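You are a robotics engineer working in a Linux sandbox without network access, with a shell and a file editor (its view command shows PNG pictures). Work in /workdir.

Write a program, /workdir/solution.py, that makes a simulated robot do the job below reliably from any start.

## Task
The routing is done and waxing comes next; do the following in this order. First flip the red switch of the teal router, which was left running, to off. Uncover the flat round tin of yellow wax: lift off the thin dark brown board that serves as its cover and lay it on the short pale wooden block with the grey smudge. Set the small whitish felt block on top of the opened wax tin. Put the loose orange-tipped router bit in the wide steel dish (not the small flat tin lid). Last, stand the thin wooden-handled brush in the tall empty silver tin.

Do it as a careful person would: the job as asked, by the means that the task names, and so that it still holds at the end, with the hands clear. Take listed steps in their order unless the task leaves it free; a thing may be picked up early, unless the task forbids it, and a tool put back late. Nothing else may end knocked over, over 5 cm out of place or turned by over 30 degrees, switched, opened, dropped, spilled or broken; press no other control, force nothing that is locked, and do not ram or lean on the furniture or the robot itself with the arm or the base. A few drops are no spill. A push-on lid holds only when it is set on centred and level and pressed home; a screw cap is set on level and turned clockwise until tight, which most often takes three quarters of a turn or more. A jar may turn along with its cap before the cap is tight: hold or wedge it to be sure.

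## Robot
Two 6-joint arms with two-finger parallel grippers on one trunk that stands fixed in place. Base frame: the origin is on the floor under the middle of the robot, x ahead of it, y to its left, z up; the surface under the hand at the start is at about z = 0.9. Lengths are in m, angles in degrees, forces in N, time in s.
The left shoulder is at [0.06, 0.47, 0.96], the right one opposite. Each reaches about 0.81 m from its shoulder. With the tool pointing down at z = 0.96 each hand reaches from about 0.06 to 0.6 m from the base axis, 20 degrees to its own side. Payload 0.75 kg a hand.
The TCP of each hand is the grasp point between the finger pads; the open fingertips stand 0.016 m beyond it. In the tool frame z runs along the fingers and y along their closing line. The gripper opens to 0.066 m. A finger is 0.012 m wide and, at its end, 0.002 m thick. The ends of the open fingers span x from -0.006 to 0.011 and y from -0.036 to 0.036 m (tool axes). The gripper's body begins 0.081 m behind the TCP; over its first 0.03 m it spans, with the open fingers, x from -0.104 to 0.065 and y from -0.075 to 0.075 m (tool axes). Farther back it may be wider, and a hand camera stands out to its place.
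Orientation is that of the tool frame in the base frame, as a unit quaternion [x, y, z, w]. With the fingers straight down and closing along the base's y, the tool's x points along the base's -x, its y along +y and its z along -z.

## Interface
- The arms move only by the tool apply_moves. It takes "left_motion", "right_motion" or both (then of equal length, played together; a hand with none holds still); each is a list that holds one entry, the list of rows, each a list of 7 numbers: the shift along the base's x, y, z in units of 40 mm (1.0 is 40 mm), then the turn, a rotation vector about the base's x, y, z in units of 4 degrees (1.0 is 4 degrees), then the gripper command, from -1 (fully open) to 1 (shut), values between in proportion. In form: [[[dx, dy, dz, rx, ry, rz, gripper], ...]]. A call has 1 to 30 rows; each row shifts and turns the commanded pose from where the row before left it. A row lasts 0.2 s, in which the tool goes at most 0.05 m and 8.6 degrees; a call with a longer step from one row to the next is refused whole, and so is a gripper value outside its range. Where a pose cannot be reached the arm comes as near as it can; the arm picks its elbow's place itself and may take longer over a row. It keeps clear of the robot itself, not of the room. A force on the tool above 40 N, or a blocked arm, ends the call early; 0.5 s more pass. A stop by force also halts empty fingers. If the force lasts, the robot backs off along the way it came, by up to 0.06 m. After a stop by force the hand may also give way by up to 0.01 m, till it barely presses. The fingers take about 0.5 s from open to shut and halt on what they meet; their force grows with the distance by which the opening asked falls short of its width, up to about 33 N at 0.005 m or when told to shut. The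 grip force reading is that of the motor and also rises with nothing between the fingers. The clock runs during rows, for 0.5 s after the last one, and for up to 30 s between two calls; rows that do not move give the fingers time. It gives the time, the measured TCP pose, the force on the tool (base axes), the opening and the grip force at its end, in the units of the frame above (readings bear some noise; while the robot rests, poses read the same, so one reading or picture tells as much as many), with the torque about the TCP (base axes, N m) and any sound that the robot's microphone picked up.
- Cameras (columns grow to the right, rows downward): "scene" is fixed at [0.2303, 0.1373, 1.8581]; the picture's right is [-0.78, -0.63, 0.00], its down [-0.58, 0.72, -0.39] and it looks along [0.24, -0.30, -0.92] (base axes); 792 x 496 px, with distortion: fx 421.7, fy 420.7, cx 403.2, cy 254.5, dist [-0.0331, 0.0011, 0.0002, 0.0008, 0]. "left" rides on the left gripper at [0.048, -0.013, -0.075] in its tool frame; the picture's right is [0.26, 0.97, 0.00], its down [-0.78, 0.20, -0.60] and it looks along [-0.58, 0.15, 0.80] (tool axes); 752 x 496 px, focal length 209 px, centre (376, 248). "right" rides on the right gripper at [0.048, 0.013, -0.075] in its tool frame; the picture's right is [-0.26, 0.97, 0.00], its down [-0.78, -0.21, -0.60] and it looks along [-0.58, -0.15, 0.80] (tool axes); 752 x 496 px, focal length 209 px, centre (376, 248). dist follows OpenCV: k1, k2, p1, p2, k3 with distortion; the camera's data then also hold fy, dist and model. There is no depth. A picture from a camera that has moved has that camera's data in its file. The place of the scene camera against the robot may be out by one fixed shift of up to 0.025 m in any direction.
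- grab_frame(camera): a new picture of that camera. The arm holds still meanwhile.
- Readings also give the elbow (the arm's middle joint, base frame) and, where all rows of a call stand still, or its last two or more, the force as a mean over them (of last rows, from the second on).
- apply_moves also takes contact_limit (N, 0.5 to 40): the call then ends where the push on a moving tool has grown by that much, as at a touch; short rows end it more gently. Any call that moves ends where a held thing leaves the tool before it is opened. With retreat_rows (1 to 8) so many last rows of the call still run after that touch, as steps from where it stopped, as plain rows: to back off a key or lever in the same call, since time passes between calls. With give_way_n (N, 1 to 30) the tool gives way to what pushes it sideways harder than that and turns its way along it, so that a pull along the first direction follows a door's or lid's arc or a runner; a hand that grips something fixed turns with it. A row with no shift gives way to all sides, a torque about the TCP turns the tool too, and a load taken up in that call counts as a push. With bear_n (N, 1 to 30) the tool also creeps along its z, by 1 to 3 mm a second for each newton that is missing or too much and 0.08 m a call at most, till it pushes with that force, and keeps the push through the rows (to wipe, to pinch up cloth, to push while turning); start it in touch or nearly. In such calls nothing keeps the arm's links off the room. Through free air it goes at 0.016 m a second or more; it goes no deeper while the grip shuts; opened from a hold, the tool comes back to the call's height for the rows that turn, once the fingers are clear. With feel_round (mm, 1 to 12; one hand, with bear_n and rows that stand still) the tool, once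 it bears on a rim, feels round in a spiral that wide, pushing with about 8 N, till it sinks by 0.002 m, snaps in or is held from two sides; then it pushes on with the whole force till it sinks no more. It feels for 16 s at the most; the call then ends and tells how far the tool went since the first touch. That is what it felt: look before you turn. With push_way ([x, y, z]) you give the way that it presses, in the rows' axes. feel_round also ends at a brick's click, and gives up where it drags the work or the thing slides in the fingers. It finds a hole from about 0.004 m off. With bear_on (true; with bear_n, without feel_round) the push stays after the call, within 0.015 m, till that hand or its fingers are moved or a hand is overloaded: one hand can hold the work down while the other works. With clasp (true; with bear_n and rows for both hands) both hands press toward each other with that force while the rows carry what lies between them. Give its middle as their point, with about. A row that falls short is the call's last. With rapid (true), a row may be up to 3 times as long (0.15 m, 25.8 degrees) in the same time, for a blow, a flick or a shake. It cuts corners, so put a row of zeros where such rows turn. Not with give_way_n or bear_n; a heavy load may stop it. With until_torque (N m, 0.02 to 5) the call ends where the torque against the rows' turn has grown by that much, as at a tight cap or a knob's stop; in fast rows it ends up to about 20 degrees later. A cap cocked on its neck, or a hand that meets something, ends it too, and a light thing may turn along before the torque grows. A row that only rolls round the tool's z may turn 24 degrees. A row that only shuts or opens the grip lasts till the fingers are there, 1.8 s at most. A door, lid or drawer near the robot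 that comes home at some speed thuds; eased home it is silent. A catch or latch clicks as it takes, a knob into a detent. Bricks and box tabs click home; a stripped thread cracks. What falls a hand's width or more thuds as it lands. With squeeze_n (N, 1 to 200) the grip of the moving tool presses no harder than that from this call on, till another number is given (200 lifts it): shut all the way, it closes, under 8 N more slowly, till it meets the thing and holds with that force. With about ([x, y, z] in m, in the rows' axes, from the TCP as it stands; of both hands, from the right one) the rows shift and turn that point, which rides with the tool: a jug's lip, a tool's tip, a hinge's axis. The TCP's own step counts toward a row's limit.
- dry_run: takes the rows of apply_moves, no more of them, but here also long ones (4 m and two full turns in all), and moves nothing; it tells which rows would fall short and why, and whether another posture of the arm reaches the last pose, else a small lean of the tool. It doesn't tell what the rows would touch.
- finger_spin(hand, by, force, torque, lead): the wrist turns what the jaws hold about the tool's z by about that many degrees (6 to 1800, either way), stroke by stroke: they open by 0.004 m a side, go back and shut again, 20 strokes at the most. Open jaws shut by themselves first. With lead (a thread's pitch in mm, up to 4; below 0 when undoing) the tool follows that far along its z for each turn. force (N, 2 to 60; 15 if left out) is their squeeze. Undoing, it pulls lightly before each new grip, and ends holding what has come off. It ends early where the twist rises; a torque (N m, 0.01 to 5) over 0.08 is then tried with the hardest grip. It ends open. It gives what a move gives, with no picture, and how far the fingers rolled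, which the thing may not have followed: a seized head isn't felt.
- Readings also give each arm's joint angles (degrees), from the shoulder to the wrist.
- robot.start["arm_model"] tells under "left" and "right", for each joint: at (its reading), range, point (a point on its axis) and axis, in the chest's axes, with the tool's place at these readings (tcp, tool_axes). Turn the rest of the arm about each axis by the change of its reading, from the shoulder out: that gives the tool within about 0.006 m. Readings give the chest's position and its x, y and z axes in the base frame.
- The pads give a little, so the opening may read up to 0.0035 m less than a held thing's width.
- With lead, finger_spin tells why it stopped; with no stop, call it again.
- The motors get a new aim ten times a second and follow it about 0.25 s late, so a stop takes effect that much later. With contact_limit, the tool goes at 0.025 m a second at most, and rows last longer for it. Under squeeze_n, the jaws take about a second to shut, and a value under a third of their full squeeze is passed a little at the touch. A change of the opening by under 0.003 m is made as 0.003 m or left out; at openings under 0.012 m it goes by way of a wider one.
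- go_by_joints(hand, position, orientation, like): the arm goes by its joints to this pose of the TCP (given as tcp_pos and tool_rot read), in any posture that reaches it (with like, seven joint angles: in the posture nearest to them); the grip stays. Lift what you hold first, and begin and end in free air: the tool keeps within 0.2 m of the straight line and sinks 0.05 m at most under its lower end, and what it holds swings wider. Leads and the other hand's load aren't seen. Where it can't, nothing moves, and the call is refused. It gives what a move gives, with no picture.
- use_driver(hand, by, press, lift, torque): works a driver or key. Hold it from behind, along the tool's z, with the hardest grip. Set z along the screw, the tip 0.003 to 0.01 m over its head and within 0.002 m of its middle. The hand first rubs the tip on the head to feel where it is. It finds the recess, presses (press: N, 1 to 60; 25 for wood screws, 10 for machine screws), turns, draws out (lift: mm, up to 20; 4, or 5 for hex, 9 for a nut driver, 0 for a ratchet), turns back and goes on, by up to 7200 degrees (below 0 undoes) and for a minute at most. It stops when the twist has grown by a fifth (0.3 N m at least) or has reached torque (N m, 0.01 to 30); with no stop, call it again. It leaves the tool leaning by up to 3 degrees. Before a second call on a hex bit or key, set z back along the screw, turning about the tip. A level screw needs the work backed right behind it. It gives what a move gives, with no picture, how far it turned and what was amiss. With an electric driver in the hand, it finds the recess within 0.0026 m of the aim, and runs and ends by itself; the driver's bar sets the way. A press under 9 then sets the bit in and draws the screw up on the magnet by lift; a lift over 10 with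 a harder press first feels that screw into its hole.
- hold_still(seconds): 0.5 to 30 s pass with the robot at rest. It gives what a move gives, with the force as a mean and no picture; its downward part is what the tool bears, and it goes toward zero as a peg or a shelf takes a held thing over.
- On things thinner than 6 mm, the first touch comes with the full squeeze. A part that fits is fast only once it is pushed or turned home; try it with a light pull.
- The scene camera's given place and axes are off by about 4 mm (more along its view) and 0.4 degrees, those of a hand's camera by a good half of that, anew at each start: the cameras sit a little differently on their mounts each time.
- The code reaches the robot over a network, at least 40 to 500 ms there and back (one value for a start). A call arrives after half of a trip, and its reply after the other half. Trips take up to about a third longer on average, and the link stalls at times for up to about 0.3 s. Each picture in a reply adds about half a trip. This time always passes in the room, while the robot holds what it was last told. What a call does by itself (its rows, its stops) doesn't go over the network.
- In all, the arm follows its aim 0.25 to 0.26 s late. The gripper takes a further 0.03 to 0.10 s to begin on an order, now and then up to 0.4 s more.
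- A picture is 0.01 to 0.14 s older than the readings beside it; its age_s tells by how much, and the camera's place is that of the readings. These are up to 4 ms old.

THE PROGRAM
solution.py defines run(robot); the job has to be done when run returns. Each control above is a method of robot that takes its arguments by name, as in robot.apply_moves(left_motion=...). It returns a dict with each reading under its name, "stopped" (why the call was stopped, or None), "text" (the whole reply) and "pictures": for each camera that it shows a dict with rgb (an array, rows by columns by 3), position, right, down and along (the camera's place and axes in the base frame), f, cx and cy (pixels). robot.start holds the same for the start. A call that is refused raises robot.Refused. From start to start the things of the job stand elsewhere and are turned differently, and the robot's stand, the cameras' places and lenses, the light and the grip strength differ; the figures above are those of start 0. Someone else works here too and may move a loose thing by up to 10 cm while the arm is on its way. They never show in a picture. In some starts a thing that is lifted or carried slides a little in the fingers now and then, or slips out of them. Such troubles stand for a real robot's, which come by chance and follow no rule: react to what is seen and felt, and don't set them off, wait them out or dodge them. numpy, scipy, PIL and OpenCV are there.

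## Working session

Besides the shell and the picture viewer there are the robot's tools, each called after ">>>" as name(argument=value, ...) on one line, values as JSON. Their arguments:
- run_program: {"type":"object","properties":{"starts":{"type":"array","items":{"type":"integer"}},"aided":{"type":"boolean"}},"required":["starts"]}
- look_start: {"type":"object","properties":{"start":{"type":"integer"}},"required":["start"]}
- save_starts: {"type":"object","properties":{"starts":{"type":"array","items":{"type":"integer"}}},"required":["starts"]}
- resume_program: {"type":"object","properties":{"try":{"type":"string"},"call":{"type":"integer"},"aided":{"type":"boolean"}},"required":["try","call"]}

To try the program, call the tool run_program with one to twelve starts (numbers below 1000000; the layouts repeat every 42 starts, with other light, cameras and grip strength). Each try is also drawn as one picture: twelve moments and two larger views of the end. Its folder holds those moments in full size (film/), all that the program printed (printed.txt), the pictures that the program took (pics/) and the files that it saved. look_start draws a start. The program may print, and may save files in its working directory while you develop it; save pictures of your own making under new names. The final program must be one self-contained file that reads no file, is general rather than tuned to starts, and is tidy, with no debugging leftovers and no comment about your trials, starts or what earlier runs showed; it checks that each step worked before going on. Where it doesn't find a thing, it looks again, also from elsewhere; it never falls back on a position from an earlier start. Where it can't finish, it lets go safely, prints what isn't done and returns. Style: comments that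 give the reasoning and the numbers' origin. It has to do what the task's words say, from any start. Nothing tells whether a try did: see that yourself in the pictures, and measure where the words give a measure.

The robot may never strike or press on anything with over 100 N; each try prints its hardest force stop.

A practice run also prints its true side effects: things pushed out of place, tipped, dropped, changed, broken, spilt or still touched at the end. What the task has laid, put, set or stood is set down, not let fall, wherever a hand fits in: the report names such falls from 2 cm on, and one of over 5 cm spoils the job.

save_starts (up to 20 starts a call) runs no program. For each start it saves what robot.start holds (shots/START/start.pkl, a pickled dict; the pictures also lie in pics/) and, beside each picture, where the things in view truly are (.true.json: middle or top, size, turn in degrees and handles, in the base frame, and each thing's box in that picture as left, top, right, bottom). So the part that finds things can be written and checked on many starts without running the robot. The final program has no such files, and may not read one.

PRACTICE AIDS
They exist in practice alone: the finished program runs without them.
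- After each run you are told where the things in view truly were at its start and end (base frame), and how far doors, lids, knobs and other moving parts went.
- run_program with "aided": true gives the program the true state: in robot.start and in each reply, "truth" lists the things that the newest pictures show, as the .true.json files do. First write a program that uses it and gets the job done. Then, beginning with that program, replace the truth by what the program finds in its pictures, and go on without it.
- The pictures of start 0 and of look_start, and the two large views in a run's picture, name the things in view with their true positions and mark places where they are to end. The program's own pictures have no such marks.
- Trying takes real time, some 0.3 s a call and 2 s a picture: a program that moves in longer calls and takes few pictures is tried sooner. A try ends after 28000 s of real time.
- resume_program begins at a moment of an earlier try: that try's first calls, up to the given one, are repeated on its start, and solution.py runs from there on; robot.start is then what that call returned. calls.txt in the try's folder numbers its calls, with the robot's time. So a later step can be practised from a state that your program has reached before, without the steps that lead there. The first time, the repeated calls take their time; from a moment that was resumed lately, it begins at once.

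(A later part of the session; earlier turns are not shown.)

```bash
cd /workdir && cat src/c_seeing.py
```

```text
# ---------------------------------------------------------------- pictures

# Colours against the bench as (log brightness, log red/green, log green/blue), with their spreads:
# measured on the things under many lights. Dividing by the bench removes exposure and colour cast.
HUES = {
    'bench': ((-0.15, 0.0, 0.0), (0.25, 0.03, 0.04)),       # its shadows included
    'walnut': ((-0.6, 0.19, 0.12), (0.3, 0.07, 0.07)),
    'maple': ((0.0, 0.03, 0.04), (0.22, 0.04, 0.045)),
    'felt': ((-0.1, 0.0, 0.035), (0.28, 0.035, 0.045)),
    'beech': ((-0.35, 0.15, 0.29), (0.5, 0.06, 0.11)),
    'bristle': ((-0.55, 0.09, 0.2), (0.45, 0.07, 0.12)),
    'orange': ((-0.6, 0.33, 0.37), (0.65, 0.14, 0.18)),
    'wax': ((-0.35, 0.13, 0.38), (0.35, 0.07, 0.16)),
    'steel': ((0.0, -0.02, -0.01), (0.9, 0.045, 0.045)),
    'tin': ((-0.7, -0.02, -0.01), (0.85, 0.06, 0.06)),
    'tinted tin': ((-1.2, 0.05, 0.1), (0.7, 0.06, 0.1)),
    'black': ((-1.3, -0.04, -0.04), (0.5, 0.1, 0.1)),
    'red': ((-0.9, 0.75, 0.1), (0.7, 0.3, 0.2)),
}
COLOURS = {**{name: [name] for name in HUES}, 'pale': ['bench', 'felt'], 'waxed felt': ['felt', 'wax'],
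           'filled tin': ['tin', 'tinted tin', 'beech']}
WORK_AREA = np.array([[0.2, -0.52], [0.84, 0.54]])      # x, y: the bench as far as a hand reaches


def sample(image, pixels):
    """The image at (column, row) places given as a 2-D array of them; pixel centres lie at halves."""
    return cv2.remap(image, (pixels - 0.5).astype(np.float32), None, cv2.INTER_LINEAR,
                     borderMode=cv2.BORDER_REPLICATE)


def edge_field(tones, blur, faint):
    """Edge strength (0 to 1, half at the slope 'faint') as a vector at twice the edge's angle.

    Doubling the angle makes light-to-dark and dark-to-light count alike, and lets an edge that runs
    across the expected one count against it.
    """
    smooth = cv2.GaussianBlur(tones, (0, 0), blur)
    dx, dy = (np.atleast_3d(cv2.Sobel(smooth, -1, *order, scale=1 / 8)) for order in ((1, 0), (0, 1)))
    xx, yy, xy = (dot(a, b) for a, b in ((dx, dx), (dy, dy), (dx, dy)))
    return np.dstack([xx - yy, 2 * xy]) / (xx + yy + np.float32(faint) ** 2)[..., None]


def doubled(normals):
    x, y = normals[..., 0], normals[..., 1]
    return np.stack([x * x - y * y, 2 * x * y], -1)


def likeness(colours, name):
    hues = np.float32([HUES[hue] for hue in COLOURS[name]])
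    return np.max([np.exp(-0.5 * length((colours - mean) / spread) ** 2) for mean, spread in hues], 0)


def in_work_area(points):
    return ((points[..., :2] > WORK_AREA[0]) & (points[..., :2] < WORK_AREA[1])).all(-1)


class View:
    """One picture, with its camera's name and pose and the (owner, solid, pose) of all that may hide things."""

    def __init__(self, picture, camera, pose, blockers, usual_bench=None):
        self.camera, self.pose, self.blockers, self.held = camera, pose, blockers, ()
        self.hunches = {}       # where things were half seen: too poorly to be believed, but worth a close look
        self.focal = np.array([picture['f'], picture.get('fy', picture['f'])])
        self.centre = np.array([picture['cx'], picture['cy']])
        self.lens = picture.get('dist', [0.0] * 5)
        rgb = cv2.GaussianBlur(np.asarray(picture['rgb'], np.float32), (0, 0), 0.7)
        self.size = np.array(rgb.shape[1::-1]) - [0, 36 * (camera != 'scene')]      # a hand's last rows show its rail
        columns, rows = combinations(np.arange(4, self.size[0], 10), np.arange(4, self.size[1], 10))
        rays = rotate(pose, np.c_[(np.c_[columns, rows] - self.centre) / self.focal, np.ones(len(rows))])
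        spots = pose[:3, 3] + rays * ((BENCH - pose[2, 3]) / np.minimum(rays[:, 2], -1e-6))[:, None]
        bare = in_work_area(spots) & self.shows(spots)
        bench = rgb[rows, columns][bare if bare.sum() > 30 else slice(None)]
        # The bench is the commonest light colour; the darker samples are floor, shadow and things.
        bench = np.median(bench[bench.sum(1) >= 0.7 * np.percentile(bench.sum(1), 85)], 0)
        # Where under a tenth of the picture is bench, this camera's last picture is the better guide.
        self.bench = bench = bench if bare.mean() > 0.1 or usual_bench is None else usual_bench
        opponent = np.float32([[1 / 3, 1 / 3, 1 / 3], [1, -1, 0], [0, 1, -1]])
        self.colours = cv2.transform(np.log((rgb + 6) / (bench + 6)), opponent)
        # For edges the dark end is flattened, where there is only grain, and hue counts double.
        self.tones = cv2.transform(np.log(rgb / (bench + 1) + 0.3), opponent * np.float32([[1], [2], [2]]))
        self.edges = edge_field(self.tones, 0.6, 0.014)

    def pixels(self, points):
        seen = place(inv(self.pose), points)
        x, y = np.moveaxis(np.clip(seen[..., :2] / np.maximum(seen[..., 2:], 1e-3), -2.5, 2.5), -1, 0)
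        k1, k2, p1, p2, k3 = self.lens
        r2 = x * x + y * y
        radial = 1 + r2 * (k1 + r2 * (k2 + r2 * k3))
        return np.stack([x * radial + 2 * p1 * x * y + p2 * (r2 + 2 * x * x),
                         y * radial + 2 * p2 * x * y + p1 * (r2 + 2 * y * y)], -1) * self.focal + self.centre

    def shows(self, points, without=None):
        """Which points are inside the picture and not hidden."""
        pixels, eye = self.pixels(points), self.pose[:3, 3]
        shown = ((pixels > 3) & (pixels < self.size - 3)).all(1) & ((points - eye) @ self.pose[:3, 2] > 0.02)
        for owner, solid, pose in self.blockers:
            if owner != without and shown.any():
                back = inv(pose)
                shown[shown] = ~solid.hides(place(back, eye[None])[0], place(back, points[shown]))
        return shown

    def suits(self, pose):
        """Whether a thing here can be judged: close by, or seen from above (20 degrees) at 3 mm a pixel or finer."""
        ray = self.pose[:3, 3] - pose[:3, 3]
        return length(ray) < 0.23 or ray[2] > 0.34 * length(ray) and length(ray) < 0.0032 * self.focal[0]

    def outline(self, name, solids, pose):
        """Points and tangents, in the thing's axes, of its edges that show here, and their share of all."""
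        eye = place(inv(pose), self.pose[None, :3, 3])[0]
        found = []
        for solid in solids:
            faces_seen = (dot(eye - solid.edges[:, :1], solid.edges[:, 2:]) > 0).sum(1)
            sharp = dot(solid.edges[:, 2], solid.edges[:, 3]) < 0.7
            shows = {'silhouette': faces_seen == 1, 'all': (faces_seen == 1) | (faces_seen == 2) & sharp,
                     'rims': sharp, None: slice(0)}
            found.append(solid.edges[shows[solid.outline], :2])
        edges = np.vstack(found)
        for solid in solids:
            edges = edges[~solid.hides(eye, edges[:, 0])]
        shown = self.shows(place(pose, edges[:, 0]), without=name)
        return edges[shown, 0], edges[shown, 1], shown.sum() / max(1, len(shown))

    def trace(self, pose, points, tangents):
        """Where edge points lie in the picture, and the unit normals of their edges there."""
        pixels = self.pixels(place(pose, points))
        along = unit(self.pixels(place(pose, points + 1e-4 * tangents)) - pixels)
        return pixels, along[..., ::-1] * [-1, 1]

    def nearest_edges(self, pixels, normals, reach):
        """How far along each normal the best edge within reach lies, and how distinct it is."""
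        steps = np.arange(-reach - 1.5, reach + 1.6, 0.5)
        line = pixels[:, None] + normals[:, None] * steps[:, None]
        along = np.c_[normals[:, 1], -normals[:, 0]][:, None]
        profile = sum(sample(self.tones, line + k * along) for k in (-1.5, 0, 1.5)) / 3
        slope, steps = length(profile[:, 4:] - profile[:, :-4]) / 2, steps[2:-2]
        before, peak, after = slope[:, :-2], slope[:, 1:-1], slope[:, 2:]
        distinct = peak ** 2 / (peak ** 2 + 0.014 ** 2) * ((peak >= before) & (peak > after))
        best = np.argmax(distinct * peak ** 0.25 * np.exp(-0.5 * (steps[1:-1] / reach) ** 2), 1)
        before, peak, after, distinct = (a[np.arange(len(best)), best] for a in (before, peak, after, distinct))
        vertex = np.clip((before - after) / (before - 2 * peak + after - 1e-9), -1, 1) / 4
        return steps[1:-1][best] + vertex, distinct

    def match(self, name, solids, pose):
        """How well a thing at this pose explains the picture (0 to 1), and what share of it shows."""
        points, tangents, share = self.outline(name, solids, pose)
        if len(points) < 8:
            return 0.0, 0.0
        pixels, normals = self.trace(pose, points, tangents)
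        leeway = np.hypot(0.6, 0.0006 * self.focal[0] / length(place(pose, points) - self.pose[:3, 3]))
        offsets = (normals * leeway[:, None])[:, None] * np.linspace(-1, 1, 5)[:, None]
        across = sample(self.edges, pixels[:, None] + offsets)
        edges = np.maximum(dot(across, doubled(normals)[:, None]).max(1), 0)
        outward = normals * (np.sign(dot(normals, pixels - pixels.mean(0))) * (leeway + 2))[:, None]
        outside, inside = sample(self.colours, np.stack([pixels + outward, pixels - outward]))
        if solids[0].colour_at(pose) == 'felt' and name not in self.held:
            # Felt has the bench's own colour, so a bare strip between two other things has its looks.
            # Edges with anything but bench outside them may be those things' own, and hardly count.
            edges *= np.where(likeness(outside, 'pale') > 0.01, 1, 0.3)
        if name == 'bit':       # nor do edges with orange on both sides, such as the specks of cork
            edges *= np.where(np.minimum(likeness(outside, 'orange'), likeness(inside, 'orange')) < 0.15, 1, 0.3)
        fits = []
        for solid in solids:
            if solid.colour:
                points, normals = place(pose, solid.spots[0]), rotate(pose, solid.spots[1])
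                lit = dot(unit(self.pose[:3, 3] - points), normals) > 0.25
                lit &= (normals[:, 2] > 0.6) | (solid.outline != 'all')
                points = points[lit][self.shows(points[lit], without=name)]
                if len(points):
                    fits.extend(likeness(sample(self.colours, self.pixels(points)[None])[0], solid.colour_at(pose)))
        # A few spots beside what hides the rest lie in its shadow, so they are made up to 24 with middling ones.
        colour = np.mean(fits + [0.5] * (24 - len(fits)))
        return edges.mean() * np.sqrt(colour), share

    def share_of(self, colour, points, without=None):
        """What share of these points, as far as they show, has this colour; None if hardly any show."""
        points = points[self.shows(points, without)]
        if len(points) > 5:
            return (likeness(sample(self.colours, self.pixels(points)[None])[0], colour) > 0.05).mean()

    def sift(self, solids, poses, count=4):
        """The few of many poses at which a thing's edges and colours fit best, heedless of what hides it."""
        eyes = place(inv(poses), self.pose[None, :3, 3])
        edges = np.vstack([solid.edges for solid in solids if solid.outline])
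        edges = edges[::len(edges) // 150 + 1]
        on_rim = (dot(eyes[:, :, None] - edges[:, :1], edges[:, 2:]) > 0).sum(-1) == 1
        pixels, normals = self.trace(poses, edges[:, 0], edges[:, 1])
        found = dot(sample(cv2.GaussianBlur(self.edges, (0, 0), 1.5), pixels), doubled(normals))
        score = (found * on_rim).sum(1) / np.maximum(on_rim.sum(1), 1)
        for solid in solids:
            if solid.colour:
                pixels = self.pixels(place(poses, solid.spots[0][::10]))
                score += 0.3 * likeness(sample(self.colours, pixels), solid.colour_at(poses[0])).mean(1) / len(solids)
        return poses[np.argsort(-score)[:count]]

    def plan_view(self, height, corner, shape, cell, without):
        """The picture redrawn on a level grid: its points, where they are in the picture, and which show."""
        x, y = np.meshgrid(corner[0] + cell * np.arange(shape[0]), corner[1] + cell * np.arange(shape[1]))
        points = np.dstack([x, y, np.full_like(x, height)])
        coarse = points[::3, ::3]
        shown = self.shows(coarse.reshape(-1, 3), without).reshape(coarse.shape[:2])
        shown = cv2.erode(shown.astype(np.float32), np.ones((2, 2))).repeat(3, 0).repeat(3, 1)
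        return points, self.pixels(points), shown[:x.shape[0], :x.shape[1]]

    def candidates(self, name, solids, rest, span, around, count=4):
        """The likeliest poses of a thing that lies as in rest, turned and shifted anywhere in an area.

        At the height of its top the picture, redrawn as a plan, shows that face undistorted, so its
        colour and rim can be found by correlation.
        """
        cell, halo = 0.002, 4
        solids = [solid for solid in solids if solid.outline][:1 if name == 'router' else None]
        corners = [place(rest, solid.corners) for solid in solids]
        levels = corners[0][:, 2]
        height = {'bit': levels.mean(), 'dish': levels.min()}.get(name, levels.max())
        if self.pose[2, 3] < height + 0.03:
            return []
        if solids[0].hollow:
            corners = [corners[0][np.abs(levels - height) < 0.001]]
        half = int(max(length(c[:, :2]).max() for c in corners) / cell) + halo + 2
        low, high = around[0] - half * cell, around[1] + half * cell
        points, pixels, shown = self.plan_view(height, low, np.ceil((high - low) / cell).astype(int), cell, name)
        if shown.sum() < 20:
            return []
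        field = edge_field(sample(self.tones, pixels), 0.9, 0.01) * shown[..., None]
        colours = sample(self.colours, pixels)
        # What is hidden counts as half a match, so that a thing that partly shows can still win.
        tints = [(likeness(colours, solid.colour_at(rest)) - 0.4) * shown for solid in solids if solid.colour]
        best, best_yaw = np.full(shown.shape, -9.0), np.zeros(shown.shape)
        for yaw in np.arange(-span, span + 1, 180 / max(12, half)) * DEG:
            masks = [np.zeros((2 * half + 1,) * 2, np.uint8) for _ in solids]
            for mask, c in zip(masks, corners):
                rim = cv2.convexHull(np.int32(np.round((place(turn('z', yaw), c)[:, :2] / cell + half) * 64)))
                cv2.fillConvexPoly(mask, rim, 255, cv2.LINE_AA, 6)
            masks = [mask.astype(np.float32) / 255 for mask in masks]
            whole = np.minimum(sum(masks), 1)
            rim = edge_field(whole, 0.7, 0.15)
            rim /= length(rim).sum()
            ring = cv2.dilate(whole, np.ones((2 * halo + 1,) * 2)) - cv2.dilate(whole, np.ones((3, 3)))
            score = sum(cv2.filter2D(field[..., k], -1, rim[..., k]) for k in (0, 1))
            for solid, tint, mask in zip(solids, tints, masks):
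                stands_out = likeness(np.zeros(3), solid.colour) < 0.05
                kernel = mask / whole.sum() - (0.5 * stands_out * mask.sum() / whole.sum()) * ring / ring.sum()
                score += cv2.filter2D(tint, -1, kernel) * (1.0 if stands_out else 0.5)
            best_yaw[score > best] = yaw
            best = np.maximum(best, score)
        best[((points[..., :2] < around[0]) | (points[..., :2] > around[1])).any(-1)] = -9
        peaks = np.argwhere((best == cv2.dilate(best, np.ones((11, 11)))) & (best > 0.15))
        peaks = sorted(map(tuple, peaks), key=lambda at: -best[at])[:count]
        return [shift(*points[at][:2]) @ turn('z', best_yaw[at]) @ rest for at in peaks]
```

```bash
cd /workdir && cat src/d_belief.py
```

```text
# ---------------------------------------------------------------- what the robot believes

def resting(name, on=BENCH, poses=np.eye(4)):
    """The poses moved up or down till the thing just touches a surface this high."""
    return shift(z=on - place(poses, SKINS[name])[..., 2].min(-1)) @ poses


DESTINATION = {'board': 'block', 'felt': 'wax tin', 'bit': 'dish', 'brush': 'tall tin'}      # in the task's order
WAX_TOP, BLOCK_TOP, DISH_FLOOR, TIN_FLOOR = BENCH + np.array([0.03, 0.02, 0.012, 0.003])
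BIT_LYING, BIT_HEADFIRST = turn('y', 90 * DEG), turn('y', 180 * DEG)
# How each thing may rest: (pose, how many degrees it may be turned either way, what it lies on).
# The router is only looked for with its switch towards the robot, where a hand can work it.
RESTS = {
    'router': [(resting('router'), 60, None)],
    'board': [(resting('board', WAX_TOP), 90, 'wax tin'), (resting('board', BLOCK_TOP), 90, 'block'),
              (resting('board'), 90, None)],
    'wax tin': [(resting('wax tin'), 0, None)],
    'block': [(resting('block'), 90, None)],
    'dish': [(resting('dish'), 0, None)],
    'tall tin': [(resting('tall tin'), 0, None)],
    'bit': [(resting('bit'), 0, None), (resting('bit', DISH_FLOOR, BIT_LYING), 180, 'dish'),
            (resting('bit', DISH_FLOOR, BIT_HEADFIRST), 0, 'dish'), (resting('bit', BENCH, BIT_HEADFIRST), 0, None),
            (resting('bit', BENCH, BIT_LYING), 180, None)],
    'brush': [(resting('brush'), 180, None)],
    'felt': [(resting('felt'), 90, None), (resting('felt', WAX_TOP), 90, 'wax tin'),
             *[(resting('felt', BENCH, turn(axis, 90 * DEG)), 90, None) for axis in 'xy']],      # on edge
}
# The match (View.match) under which a thing has gone, and the least one for a thing where it is
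# expected, for a new find, and for not searching further. Bare bench gives about 0.1, a clear view 0.7.
GONE, STILL_THERE, FOUND, SURE = 0.23, 0.3, 0.42, 0.62

# Spreads (x, y, z, then turns about them). The cameras' and joints' come from the robot's
# description and from fits of calibration pictures: the wrist's readings are the worst.
SCENE_SPREAD = [0.014] * 3 + [0.5 * DEG] * 3
MOUNT_SPREAD = [0.0015, 0.0015, 0.003] + [0.3 * DEG] * 3
ARM_SPREAD = [0.7 * DEG] * 3 + [2.5 * DEG] * 3 + [0.003] * 3        # six joints, then the whole arm's shift
ARM_DRIFT = [0.1 * DEG] * 3 + [0.35 * DEG] * 3 + [0.0007] * 3       # their change with a new posture
RESTING_SPREAD = [0.004, 0.004, 0.0004, 0.2 * DEG, 0.2 * DEG, 6 * DEG]
RESTING_DRIFT = [0.0004, 0.0004, 0, 0, 0, 0.2 * DEG]
ANEW_SPREAD = [0.04, 0.04, 0.0004, 0.2 * DEG, 0.2 * DEG, 6 * DEG]
LOOSE_SPREAD = [0.003, 0.003, 0.002, 3 * DEG, 3 * DEG, 4 * DEG]       # just let go
TUMBLED_SPREAD = [0.01, 0.01, 0.01, 30 * DEG, 15 * DEG, 8 * DEG]
NUDGED_SPREAD = [0.003, 0.003, 0.0003, 0, 0, 3 * DEG]
# In the tool's axes: the pads fix a thing along their closing line, but it may slide and swing between them.
HELD_SPREAD = [0.003, 0.0007, 0.003, 1.5 * DEG, 5 * DEG, 1.5 * DEG]
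MAP_CORNER, MAP_CELL, MAP_SHAPE = np.array([0.15, -0.7]), 0.005, (170, 280)
CLUTTER_TOP = BENCH + 0.05          # the other tools on the bench lie lower than this


def camera_pose(picture):
    axes = Rotation.from_matrix(np.array([picture['right'], picture['down'], picture['along']]).T)
    return pose_of(picture['position'], axes.as_matrix())


def read_tool(reply, side):
    return pose_of(reply[side + '_tcp_pos'], Rotation.from_quat(reply[side + '_tool_rot']).as_matrix())


class Belief:
    """Poses of cameras and things and the errors of the arms' readings, with their joint covariance."""

    def __init__(self, start):
        self.random = np.random.default_rng(0)
        self.slots, size = {}, 0
        for item in ['scene', 'left camera', 'right camera', *SIDES, *SHAPES]:
            self.slots[item] = slice(size, size + (9 if item in SIDES else 6))
            size = self.slots[item].stop
        self.covariance, self.no_change = np.zeros((size, size)), np.zeros(size)
        self.poses = {'scene': camera_pose(start['pictures']['scene'])}     # in the holder's axes, if held
        self.holder = {}
        self.shapes = {name: list(solids) for name, solids in SHAPES.items()}
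        self.missing = set()            # things that were not where they were last seen
        self.refuted = []               # (name, pose) where a close look did not find a thing
        self.handled = set()            # things that may no longer lie as they were left for the robot
        self.errors = {side: np.zeros(9) for side in SIDES}
        self.clutter = np.ones(MAP_SHAPE[::-1])     # from each cell of the bench to the nearest unknown thing
        self.inland = np.ones(MAP_SHAPE[::-1])      # and to the bench's edge
        self.bare = np.zeros(MAP_SHAPE[::-1], bool)
        self.joints, self.opening, self.mount, self.bench_colour = {}, {}, {}, {}
        self.read(start)
        self.last_look = dict(self.joints)
        self.forget('scene', SCENE_SPREAD)
        for side in SIDES:
            self.mount[side] = inv(read_tool(start, side)) @ camera_pose(start['pictures'][side])
            self.poses[side + ' camera'], self.holder[side + ' camera'] = self.mount[side], side
            self.forget(side + ' camera', MOUNT_SPREAD)
            self.forget(side, ARM_SPREAD)

    def read(self, reply):
        """Take in the arms' readings; the tool's pose is given finer than the joints' angles."""
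        for side in SIDES:
            self.joints[side] = joints_for(side, read_tool(reply, side))
            self.opening[side] = reply[side + '_opening']

    def true_joints(self, side):
        return self.joints[side] + self.errors[side][:6]

    def where(self, item, change=None):
        """The pose of a thing, a camera or (by its side) a tool in the base frame."""
        change = self.no_change if change is None else change
        own = change[self.slots[item]]
        if item in SIDES:
            return shift(*(self.errors[item] + own)[6:]) @ tool_at(item, self.true_joints(item) + own[:6])
        pose = bend(self.poses[item], own)
        return self.where(self.holder[item], change) @ pose if item in self.holder else pose

    def things(self):
        return [name for name in SHAPES if name in self.poses]

    def knows(self, name):
        return name in self.poses and name not in self.missing

    def load(self, side):
        return next((name for name in SHAPES if self.holder.get(name) == side), None)

    def doubt(self, item, spread):
        self.covariance[self.slots[item], self.slots[item]] += np.diag(np.square(spread))

    def forget(self, item, spread):
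        self.covariance[self.slots[item]] = self.covariance[:, self.slots[item]] = 0
        self.doubt(item, spread)

    def put(self, name, pose, spread, holder=None):
        """Start afresh with a thing at this pose, free or in a hand."""
        self.holder.pop(name, None)
        self.missing.discard(name)
        self.poses[name] = inv(self.where(holder)) @ pose if holder else pose
        if holder:
            self.holder[name] = holder
        self.forget(name, spread)

    def refute(self, name):
        self.missing.add(name)
        self.refuted.append((name, self.where(name)))

    def changed(self, change):
        """A copy of this belief with its state changed by so much."""
        other = copy.copy(self)
        other.errors = {side: errors + change[self.slots[side]] for side, errors in self.errors.items()}
        other.poses = {item: bend(pose, change[self.slots[item]]) for item, pose in self.poses.items()}
        other.holder, other.missing, other.covariance = dict(self.holder), set(self.missing), self.covariance.copy()
        return other

    def blockers(self, camera):
        bodies = [(name, solid, self.where(name)) for name in self.things() if self.knows(name)
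                  for solid in self.shapes[name]]
        for side in SIDES:
            tool = self.where(side)
            bodies += [(side, FINGERS[s], tool @ shift(y=s * self.opening[side] / 2)) for s in FINGERS]
            bodies += [(side, solid, tool) for solid in PALM + [CAMERA_BODY] * (camera != side + ' camera')]
            bodies += [(side, solid, pose) for solid, pose in zip(LINKS, links(side, self.true_joints(side)))]
        return bodies

    def aim(self, view):
        """Bring what the view knows of its camera and of the things in line with this belief."""
        view.pose, view.blockers, view.held = self.where(view.camera), self.blockers(view.camera), set(self.holder)

    def map_bench(self, view):
        """Note where the scene camera shows bare bench, and where things that have no model."""
        self.aim(view)
        _, pixels, shown = view.plan_view(BENCH, MAP_CORNER, MAP_SHAPE, MAP_CELL, None)
        bare = likeness(sample(view.colours, pixels), 'bench') > 0.03
        self.bare = ndimage.binary_closing(bare & (shown > 0), iterations=2)
        core = np.argwhere(ndimage.binary_opening(self.bare, np.ones((12, 12))))
        if len(core):       # the bench is convex, whatever stands on it
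            top = cv2.fillConvexPoly(np.zeros(self.bare.shape, np.uint8), cv2.convexHull(np.int32(core[:, ::-1])), 1)
            self.inland = ndimage.distance_transform_edt(top) * MAP_CELL
        # Specks under 25 mm are grain, dog holes and the known things' fringes. What reaches the
        # map's near side is the floor and the robot, which lie lower than the bench.
        parts, _ = ndimage.label(ndimage.binary_opening(~bare & (shown > 0), np.ones((5, 5))))
        clutter = (parts > 0) & ~np.isin(parts, parts[:, :10])
        if clutter.any():
            self.clutter = ndimage.distance_transform_edt(~clutter) * MAP_CELL

    def mapped(self, grid, points):
        cells = np.clip(np.round((points[..., :2] - MAP_CORNER) / MAP_CELL).astype(int), 0, np.array(MAP_SHAPE) - 1)
        return grid[cells[..., 1], cells[..., 0]]

    def clutter_distance(self, points):
        return np.maximum(self.mapped(self.clutter, points), points[..., 2] - CLUTTER_TOP)

    def slopes(self, item):
        """How the item's pose (six numbers) follows each number of the state."""
        slopes, pose = np.zeros((6, len(self.no_change))), self.where(item)
        for owner in filter(None, (item, self.holder.get(item))):
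            for i in range(self.slots[owner].start, self.slots[owner].stop):
                slopes[:, i] = step_between(pose, self.where(item, np.eye(len(self.no_change))[i] * 1e-5)) / 1e-5
        return slopes

    def predict(self, view, outlines, slopes, change):
        """The outlines' pixels and normals, the pixels' slopes by the state, and each point's weight."""
        view.pose = self.where(view.camera, change)
        parts = []
        for item, (points, tangents) in outlines.items():
            pose = self.where(item, change)
            pixels, normals = view.trace(pose, points, tangents)
            points = place(pose, points)
            by_point = np.stack([view.pixels(points + step) - pixels for step in np.eye(3) * 1e-5], -1) / 1e-5
            by_item, by_camera = (np.concatenate([by_point, np.cross((points - origin[:3, 3])[:, None], by_point)], -1)
                                  for origin in (pose, view.pose))
            # An edge is good to 0.4 px and its model to 0.4 mm. Points on one thing share such errors,
            # so they never count for more than 20 independent ones.
            error = np.hypot(0.4, 0.0004 * view.focal[0] / length(points - view.pose[:3, 3]))
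            parts.append((pixels, normals, by_item @ slopes[item] - by_camera @ slopes[view.camera],
                          min(1, 20 / len(points)) / error ** 2))
        return [np.concatenate(part) for part in zip(*parts)]

    def roughly(self, view, outlines, slopes, change):
        """Where edges may lie many pixels off, draw states at random and home in on the best ones."""
        pixels, normals, by_state, weights = self.predict(view, outlines, slopes, change)
        some = slice(None, None, len(pixels) // 300 + 1)
        pixels, normals, by_state, weights = pixels[some], normals[some], by_state[some], weights[some]
        values, vectors = np.linalg.eigh(self.covariance)
        root = vectors * np.sqrt(np.maximum(values, 0))
        _, sizes, ways = np.linalg.svd(np.einsum('ij,ijk->ik', normals, by_state) @ root, full_matrices=False)
        sizes = sizes / np.sqrt(len(pixels))
        if sizes[0] < 1:
            return change
        root = root @ ways[sizes > 0.5].T        # only the ways of erring that show as half a pixel or more
        moves = (by_state @ root).astype(np.float32)
        mean, spread = np.zeros(root.shape[1]), np.eye(root.shape[1]) * 1.3
        for blur in (2.5, 2.0, 1.5, 1.0):
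            field = cv2.GaussianBlur(view.edges, (0, 0), blur)
            draws = mean + self.random.standard_normal((2500, len(mean))) @ spread
            found = sample(field, pixels + np.einsum('ijk,lk->lij', moves, draws.astype(np.float32), optimize=True))
            score = dot(found, doubled(normals)) @ weights / weights.sum() - 0.002 * dot(draws, draws)
            best = draws[np.argsort(-score)[:25]]
            mean = best[0]
            spread = np.linalg.cholesky((best - mean).T @ (best - mean) / 50 + 0.003 * np.eye(len(mean))).T
        return change + root @ mean

    def fit(self, view, outlines, change=None, search=True):
        """The change of the state that lays the outlines on the picture's edges, and the new covariance."""
        outlines = {item: outline for item, outline in outlines.items() if len(outline[0]) >= 8}
        change, covariance = self.no_change if change is None else change, self.covariance
        if not outlines:
            return change, covariance
        slopes = {item: self.slopes(item) for item in [view.camera, *outlines]}
        if search:
            change = self.roughly(view, outlines, slopes, change)
        for reach in (4, 3, 2, 2, 1.5):
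            pixels, normals, by_state, weights = self.predict(view, outlines, slopes, change)
            off, distinct = view.nearest_edges(pixels, normals, reach)
            by_state = np.einsum('ij,ijk->ik', normals, by_state)
            wanted, left = off + by_state @ change, off * 0.5
            for _ in range(3):      # edges that the rest disagree with lose their say
                say = weights * distinct / (1 + (left / (0.4 * reach)) ** 2)
                after = np.linalg.solve(np.eye(len(change)) + covariance @ (by_state.T * say) @ by_state, covariance)
                change = after @ (by_state.T @ (say * wanted))
                left = wanted - by_state @ change
        return change, (after + after.T) / 2

    def commit(self, view, change, covariance):
        other = self.changed(change)
        self.errors, self.poses, self.covariance = other.errors, other.poses, covariance
        self.aim(view)

    def outlines(self, view, names):
        self.aim(view)
        return {name: view.outline(name, self.shapes[name], self.where(name))[:2] for name in names}

    def plausible(self, view, name, pose, support):
        """A thing lies on its support, or with bench round it, and not inside another thing."""
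        if support and self.knows(support) and length((self.where(support) - pose)[:2, 3]) > 0.085:
            return False
        skin = place(pose, SKINS[name])
        around = skin[:, :2] + 0.02 * unit(skin[:, :2] - pose[:2, 3]) + 0.02 * np.sign(skin[:, :2] - pose[:2, 3])
        bare = view.share_of('bench', np.c_[around, np.full(len(around), BENCH)])
        if not support and bare is not None and bare < 0.4:
            return False
        # The dish's bright rims would pass for the edges of any round thing, so only the bit is looked for in it.
        return self.clearance(name, pose, filled=support != 'dish') > -0.007

    def clearance(self, name, pose, filled=False):
        """The gap from a thing at this pose to the nearest other one; negative if they overlap."""
        skin = place(pose, SKINS[name])
        others = [other for other in self.things() if other != name and self.knows(other) and other not in self.holder]
        return min([solid.distance(place(inv(self.where(other)), skin), filled).min()
                    for other in others for solid in self.shapes[other]] + [self.clutter_distance(skin).min()])

    def credence(self, view, name, pose):
        """How far a find here is to be trusted. Look-alikes match about three quarters as well as the real thing."""
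        # From above, the head alone of a bit that has fallen over is as good as the whole of one that stands.
        balanced = name == 'bit' and name in self.handled and view.camera == 'scene' and abs(pose[2, 2]) > 0.7
        # Held felt has such faint edges that shadows can outdo them.
        slid_far = name == 'felt' and name in self.holder and apart(pose, self.where(name)) > 0.012
        refuted = sum(other == name and apart(pose, at) < 0.03 for other, at in self.refuted)
        return 0.75 ** (2 * balanced + slid_far + refuted)

    def best_of(self, view, name, poses, spread):
        """Fit a thing alone from each of these poses; the best match and its pose."""
        best, trial = (0.0, None), self.changed(self.no_change)
        trial.covariance[:] = 0
        for pose in poses:
            trial.put(name, pose, spread, self.holder.get(name))
            change, _ = trial.fit(view, {name: view.outline(name, self.shapes[name], pose)[:2]}, search=False)
            pose = trial.where(name, change)
            match, share = view.match(name, self.shapes[name], pose)
            # A glimpse proves less than a full view: a few edges match anywhere by chance.
            match *= min(1, 0.4 + share) * (share > 0.25) * self.credence(view, name, pose)
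            best = max(best, (match, pose), key=lambda pair: pair[0])
        return best

    def brush_stands(self, view):
        """Whether the tall tin's mouth shows wood: a tenth of it or more does with the brush in it, else none."""
        if 'brush' in self.holder or 'brush' not in self.handled or not self.knows('tall tin'):
            return False
        angle, radius = combinations(np.arange(0, 360, 10) * DEG, 0.03 * np.sqrt(np.arange(0.05, 1, 0.1)))
        mouth = place(self.where('tall tin'), shift(radius * np.cos(angle), radius * np.sin(angle), 0.044)[:, :3, 3])
        return view.shows(mouth, 'brush').mean() > 0.5 and (view.share_of('beech', mouth, 'brush') or 0) > 0.06

    def scatter(self, view, name, pose, spread):
        """Poses that fit the picture, by ever smaller random steps (in the thing's own axes) from the best so far."""
        poses = pose[None]
        for scale in (1, 0.4, 0.15):
            steps = self.random.standard_normal((2400, 6)) * spread * scale
            poses = poses.repeat(len(steps) // len(poses), 0) @ bend(np.eye(4), steps)
            lowered = resting(name, BENCH, poses)
            poses = view.sift(self.shapes[name], np.where(lowered[:, 2:3, 3:] > poses[:, 2:3, 3:], lowered, poses))
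        return poses

    def search(self, view, name, everywhere):
        """The best match of a thing, and its pose: in the hand, near where it was, or all over the bench."""
        self.aim(view)
        if name in self.holder:     # pushed against something, a long thing slides a long way through the pads
            spread = [0.009 + 0.3 * SKINS[name][:, 0].max(), 0.0007, 0.009, 1.5 * DEG, 12 * DEG, 1.5 * DEG]
            return self.best_of(view, name, self.scatter(view, name, self.where(name), spread), HELD_SPREAD)
        if name == 'wax tin' and name not in self.poses:    # told from the dish of yellow glue by its cover
            if not self.knows('board'):
                return 0.0, None
            area = self.where('board')[:2, 3] + [[-0.04], [0.04]]
        elif everywhere or name not in self.poses:
            area = WORK_AREA
        else:       # the other worker moves things by up to 0.1 m
            area = self.where(name)[:2, 3] + [[-0.14], [0.14]]
        if name in ('felt', 'bit', 'brush'):    # farther out no hand can grasp them, and look-alikes lie there
            area = np.minimum(area, [0.7, np.inf])
        finds = [(pose, support) for rest, span, support in RESTS[name][:None if name in self.handled else 1]
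                 for pose in view.candidates(name, self.shapes[name], rest, span, area) if view.suits(pose)]
        if name == 'bit' and view.camera != 'scene':    # seen aslant, its tall head is drawn out in a plan
            finds += [(self.scatter(view, name, pose, [0.006, 0.006, 0, 0, 0, 0])[0], support)
                      for pose, support in finds if abs(pose[2, 2]) > 0.7]
        best = self.best_of(view, name, [pose for pose, support in finds if self.plausible(view, name, pose, support)],
                            RESTING_SPREAD)
        if best[0] < SURE and name in self.handled and view.camera != 'scene':
            # A thing that has fallen may lean on another, and the bit may point any way. Only a close look tells.
            seeds = [self.where(name)] + [pose for pose, _ in finds[:1]] + ([best[1]] if best[0] else [])
            poses = [pose for seed in seeds for pose in self.scatter(view, name, seed, TUMBLED_SPREAD)[:2]
                     if -0.008 < self.clearance(name, pose) < (np.inf if name == 'bit' else 0.008)]
            match, pose = self.best_of(view, name, poses, LOOSE_SPREAD)
            best = (match, pose) if match > max(best[0], FOUND) + 0.08 else best
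        return best

    def observe(self, camera, picture, wanted=(), everywhere=False):
        """Learn from a picture, and search it for the wanted things. Returns the view and what it shows."""
        if camera in SIDES:
            side, camera = camera, camera + ' camera'
            self.joints[side] = joints_for(side, camera_pose(picture) @ inv(self.mount[side]))
            self.doubt(side, np.multiply(ARM_DRIFT, min(1, 0.2 + length(self.joints[side] - self.last_look[side]))))
            self.last_look[side] = self.joints[side]
        view = View(picture, camera, self.where(camera), self.blockers(camera), self.bench_colour.get(camera))
        self.bench_colour[camera] = view.bench
        if camera != 'scene' and self.opening[side] > 0.06:
            self.commit(view, *self.fit(view, {side: finger_edges(self.opening[side])}))
        # Where a load is to go, its edges and the hand's may pass for those of what lies under them.
        covered = [DESTINATION[name] for name in DESTINATION if name in self.holder]
        for name in self.things():
            glimpsed = name in covered and view.outline(name, self.shapes[name], self.where(name))[2] < 0.5
            free_drift = NUDGED_SPREAD if name in wanted[:1] and not glimpsed else RESTING_DRIFT
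            self.doubt(name, HELD_SPREAD if name in self.holder else free_drift)
        known = [name for name in self.things() if self.knows(name) and view.suits(self.where(name))]
        change = self.fit(view, self.outlines(view, known))[0].copy()
        guess, seen = self.changed(change), []
        for name in SHAPES:
            guess.aim(view)
            holder = self.holder.get(name)
            match, share = view.match(name, self.shapes[name], guess.where(name)) if name in known else (0, 0)
            in_doubt = name in wanted and (everywhere or not self.knows(name) or share > 0.35 and match < SURE)
            rival, pose = guess.search(view, name, everywhere) if in_doubt else (0, None)
            # A thing that has been moved right away leaves bare bench, which matches far worse than it does.
            away = match > 0 and rival > 0 and length((pose - guess.where(name))[:3, 3]) > 0.06
            if rival >= max(FOUND, match + 0.12, 2 * match * (away or name in covered)):
                guess.put(name, pose, HELD_SPREAD, holder)
                # Its place on the bench is now known only through this picture, so it starts out wide open.
                self.put(name, pose, np.multiply(HELD_SPREAD, 3) if holder else ANEW_SPREAD, holder)
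                self.poses[name], change[self.slots[name]] = guess.poses[name], 0
                seen.append(name)
            elif match >= STILL_THERE and share > 0.15:
                seen.append(name)
            elif in_doubt and share > 0.35 and match < GONE and not holder:
                self.missing.add(name)
            if rival > GONE and name not in seen:
                view.hunches[name] = pose
        self.commit(view, *self.fit(view, guess.outlines(view, seen), change, search=False))
        if self.brush_stands(view):     # it leans any way, and from above too little of it shows for a fit
            self.put('brush', shift(*self.where('tall tin')[:2, 3]) @ resting('brush', TIN_FLOOR, turn('y', -90 * DEG)),
                     LOOSE_SPREAD)
            seen.append('brush')
        return view, seen
```

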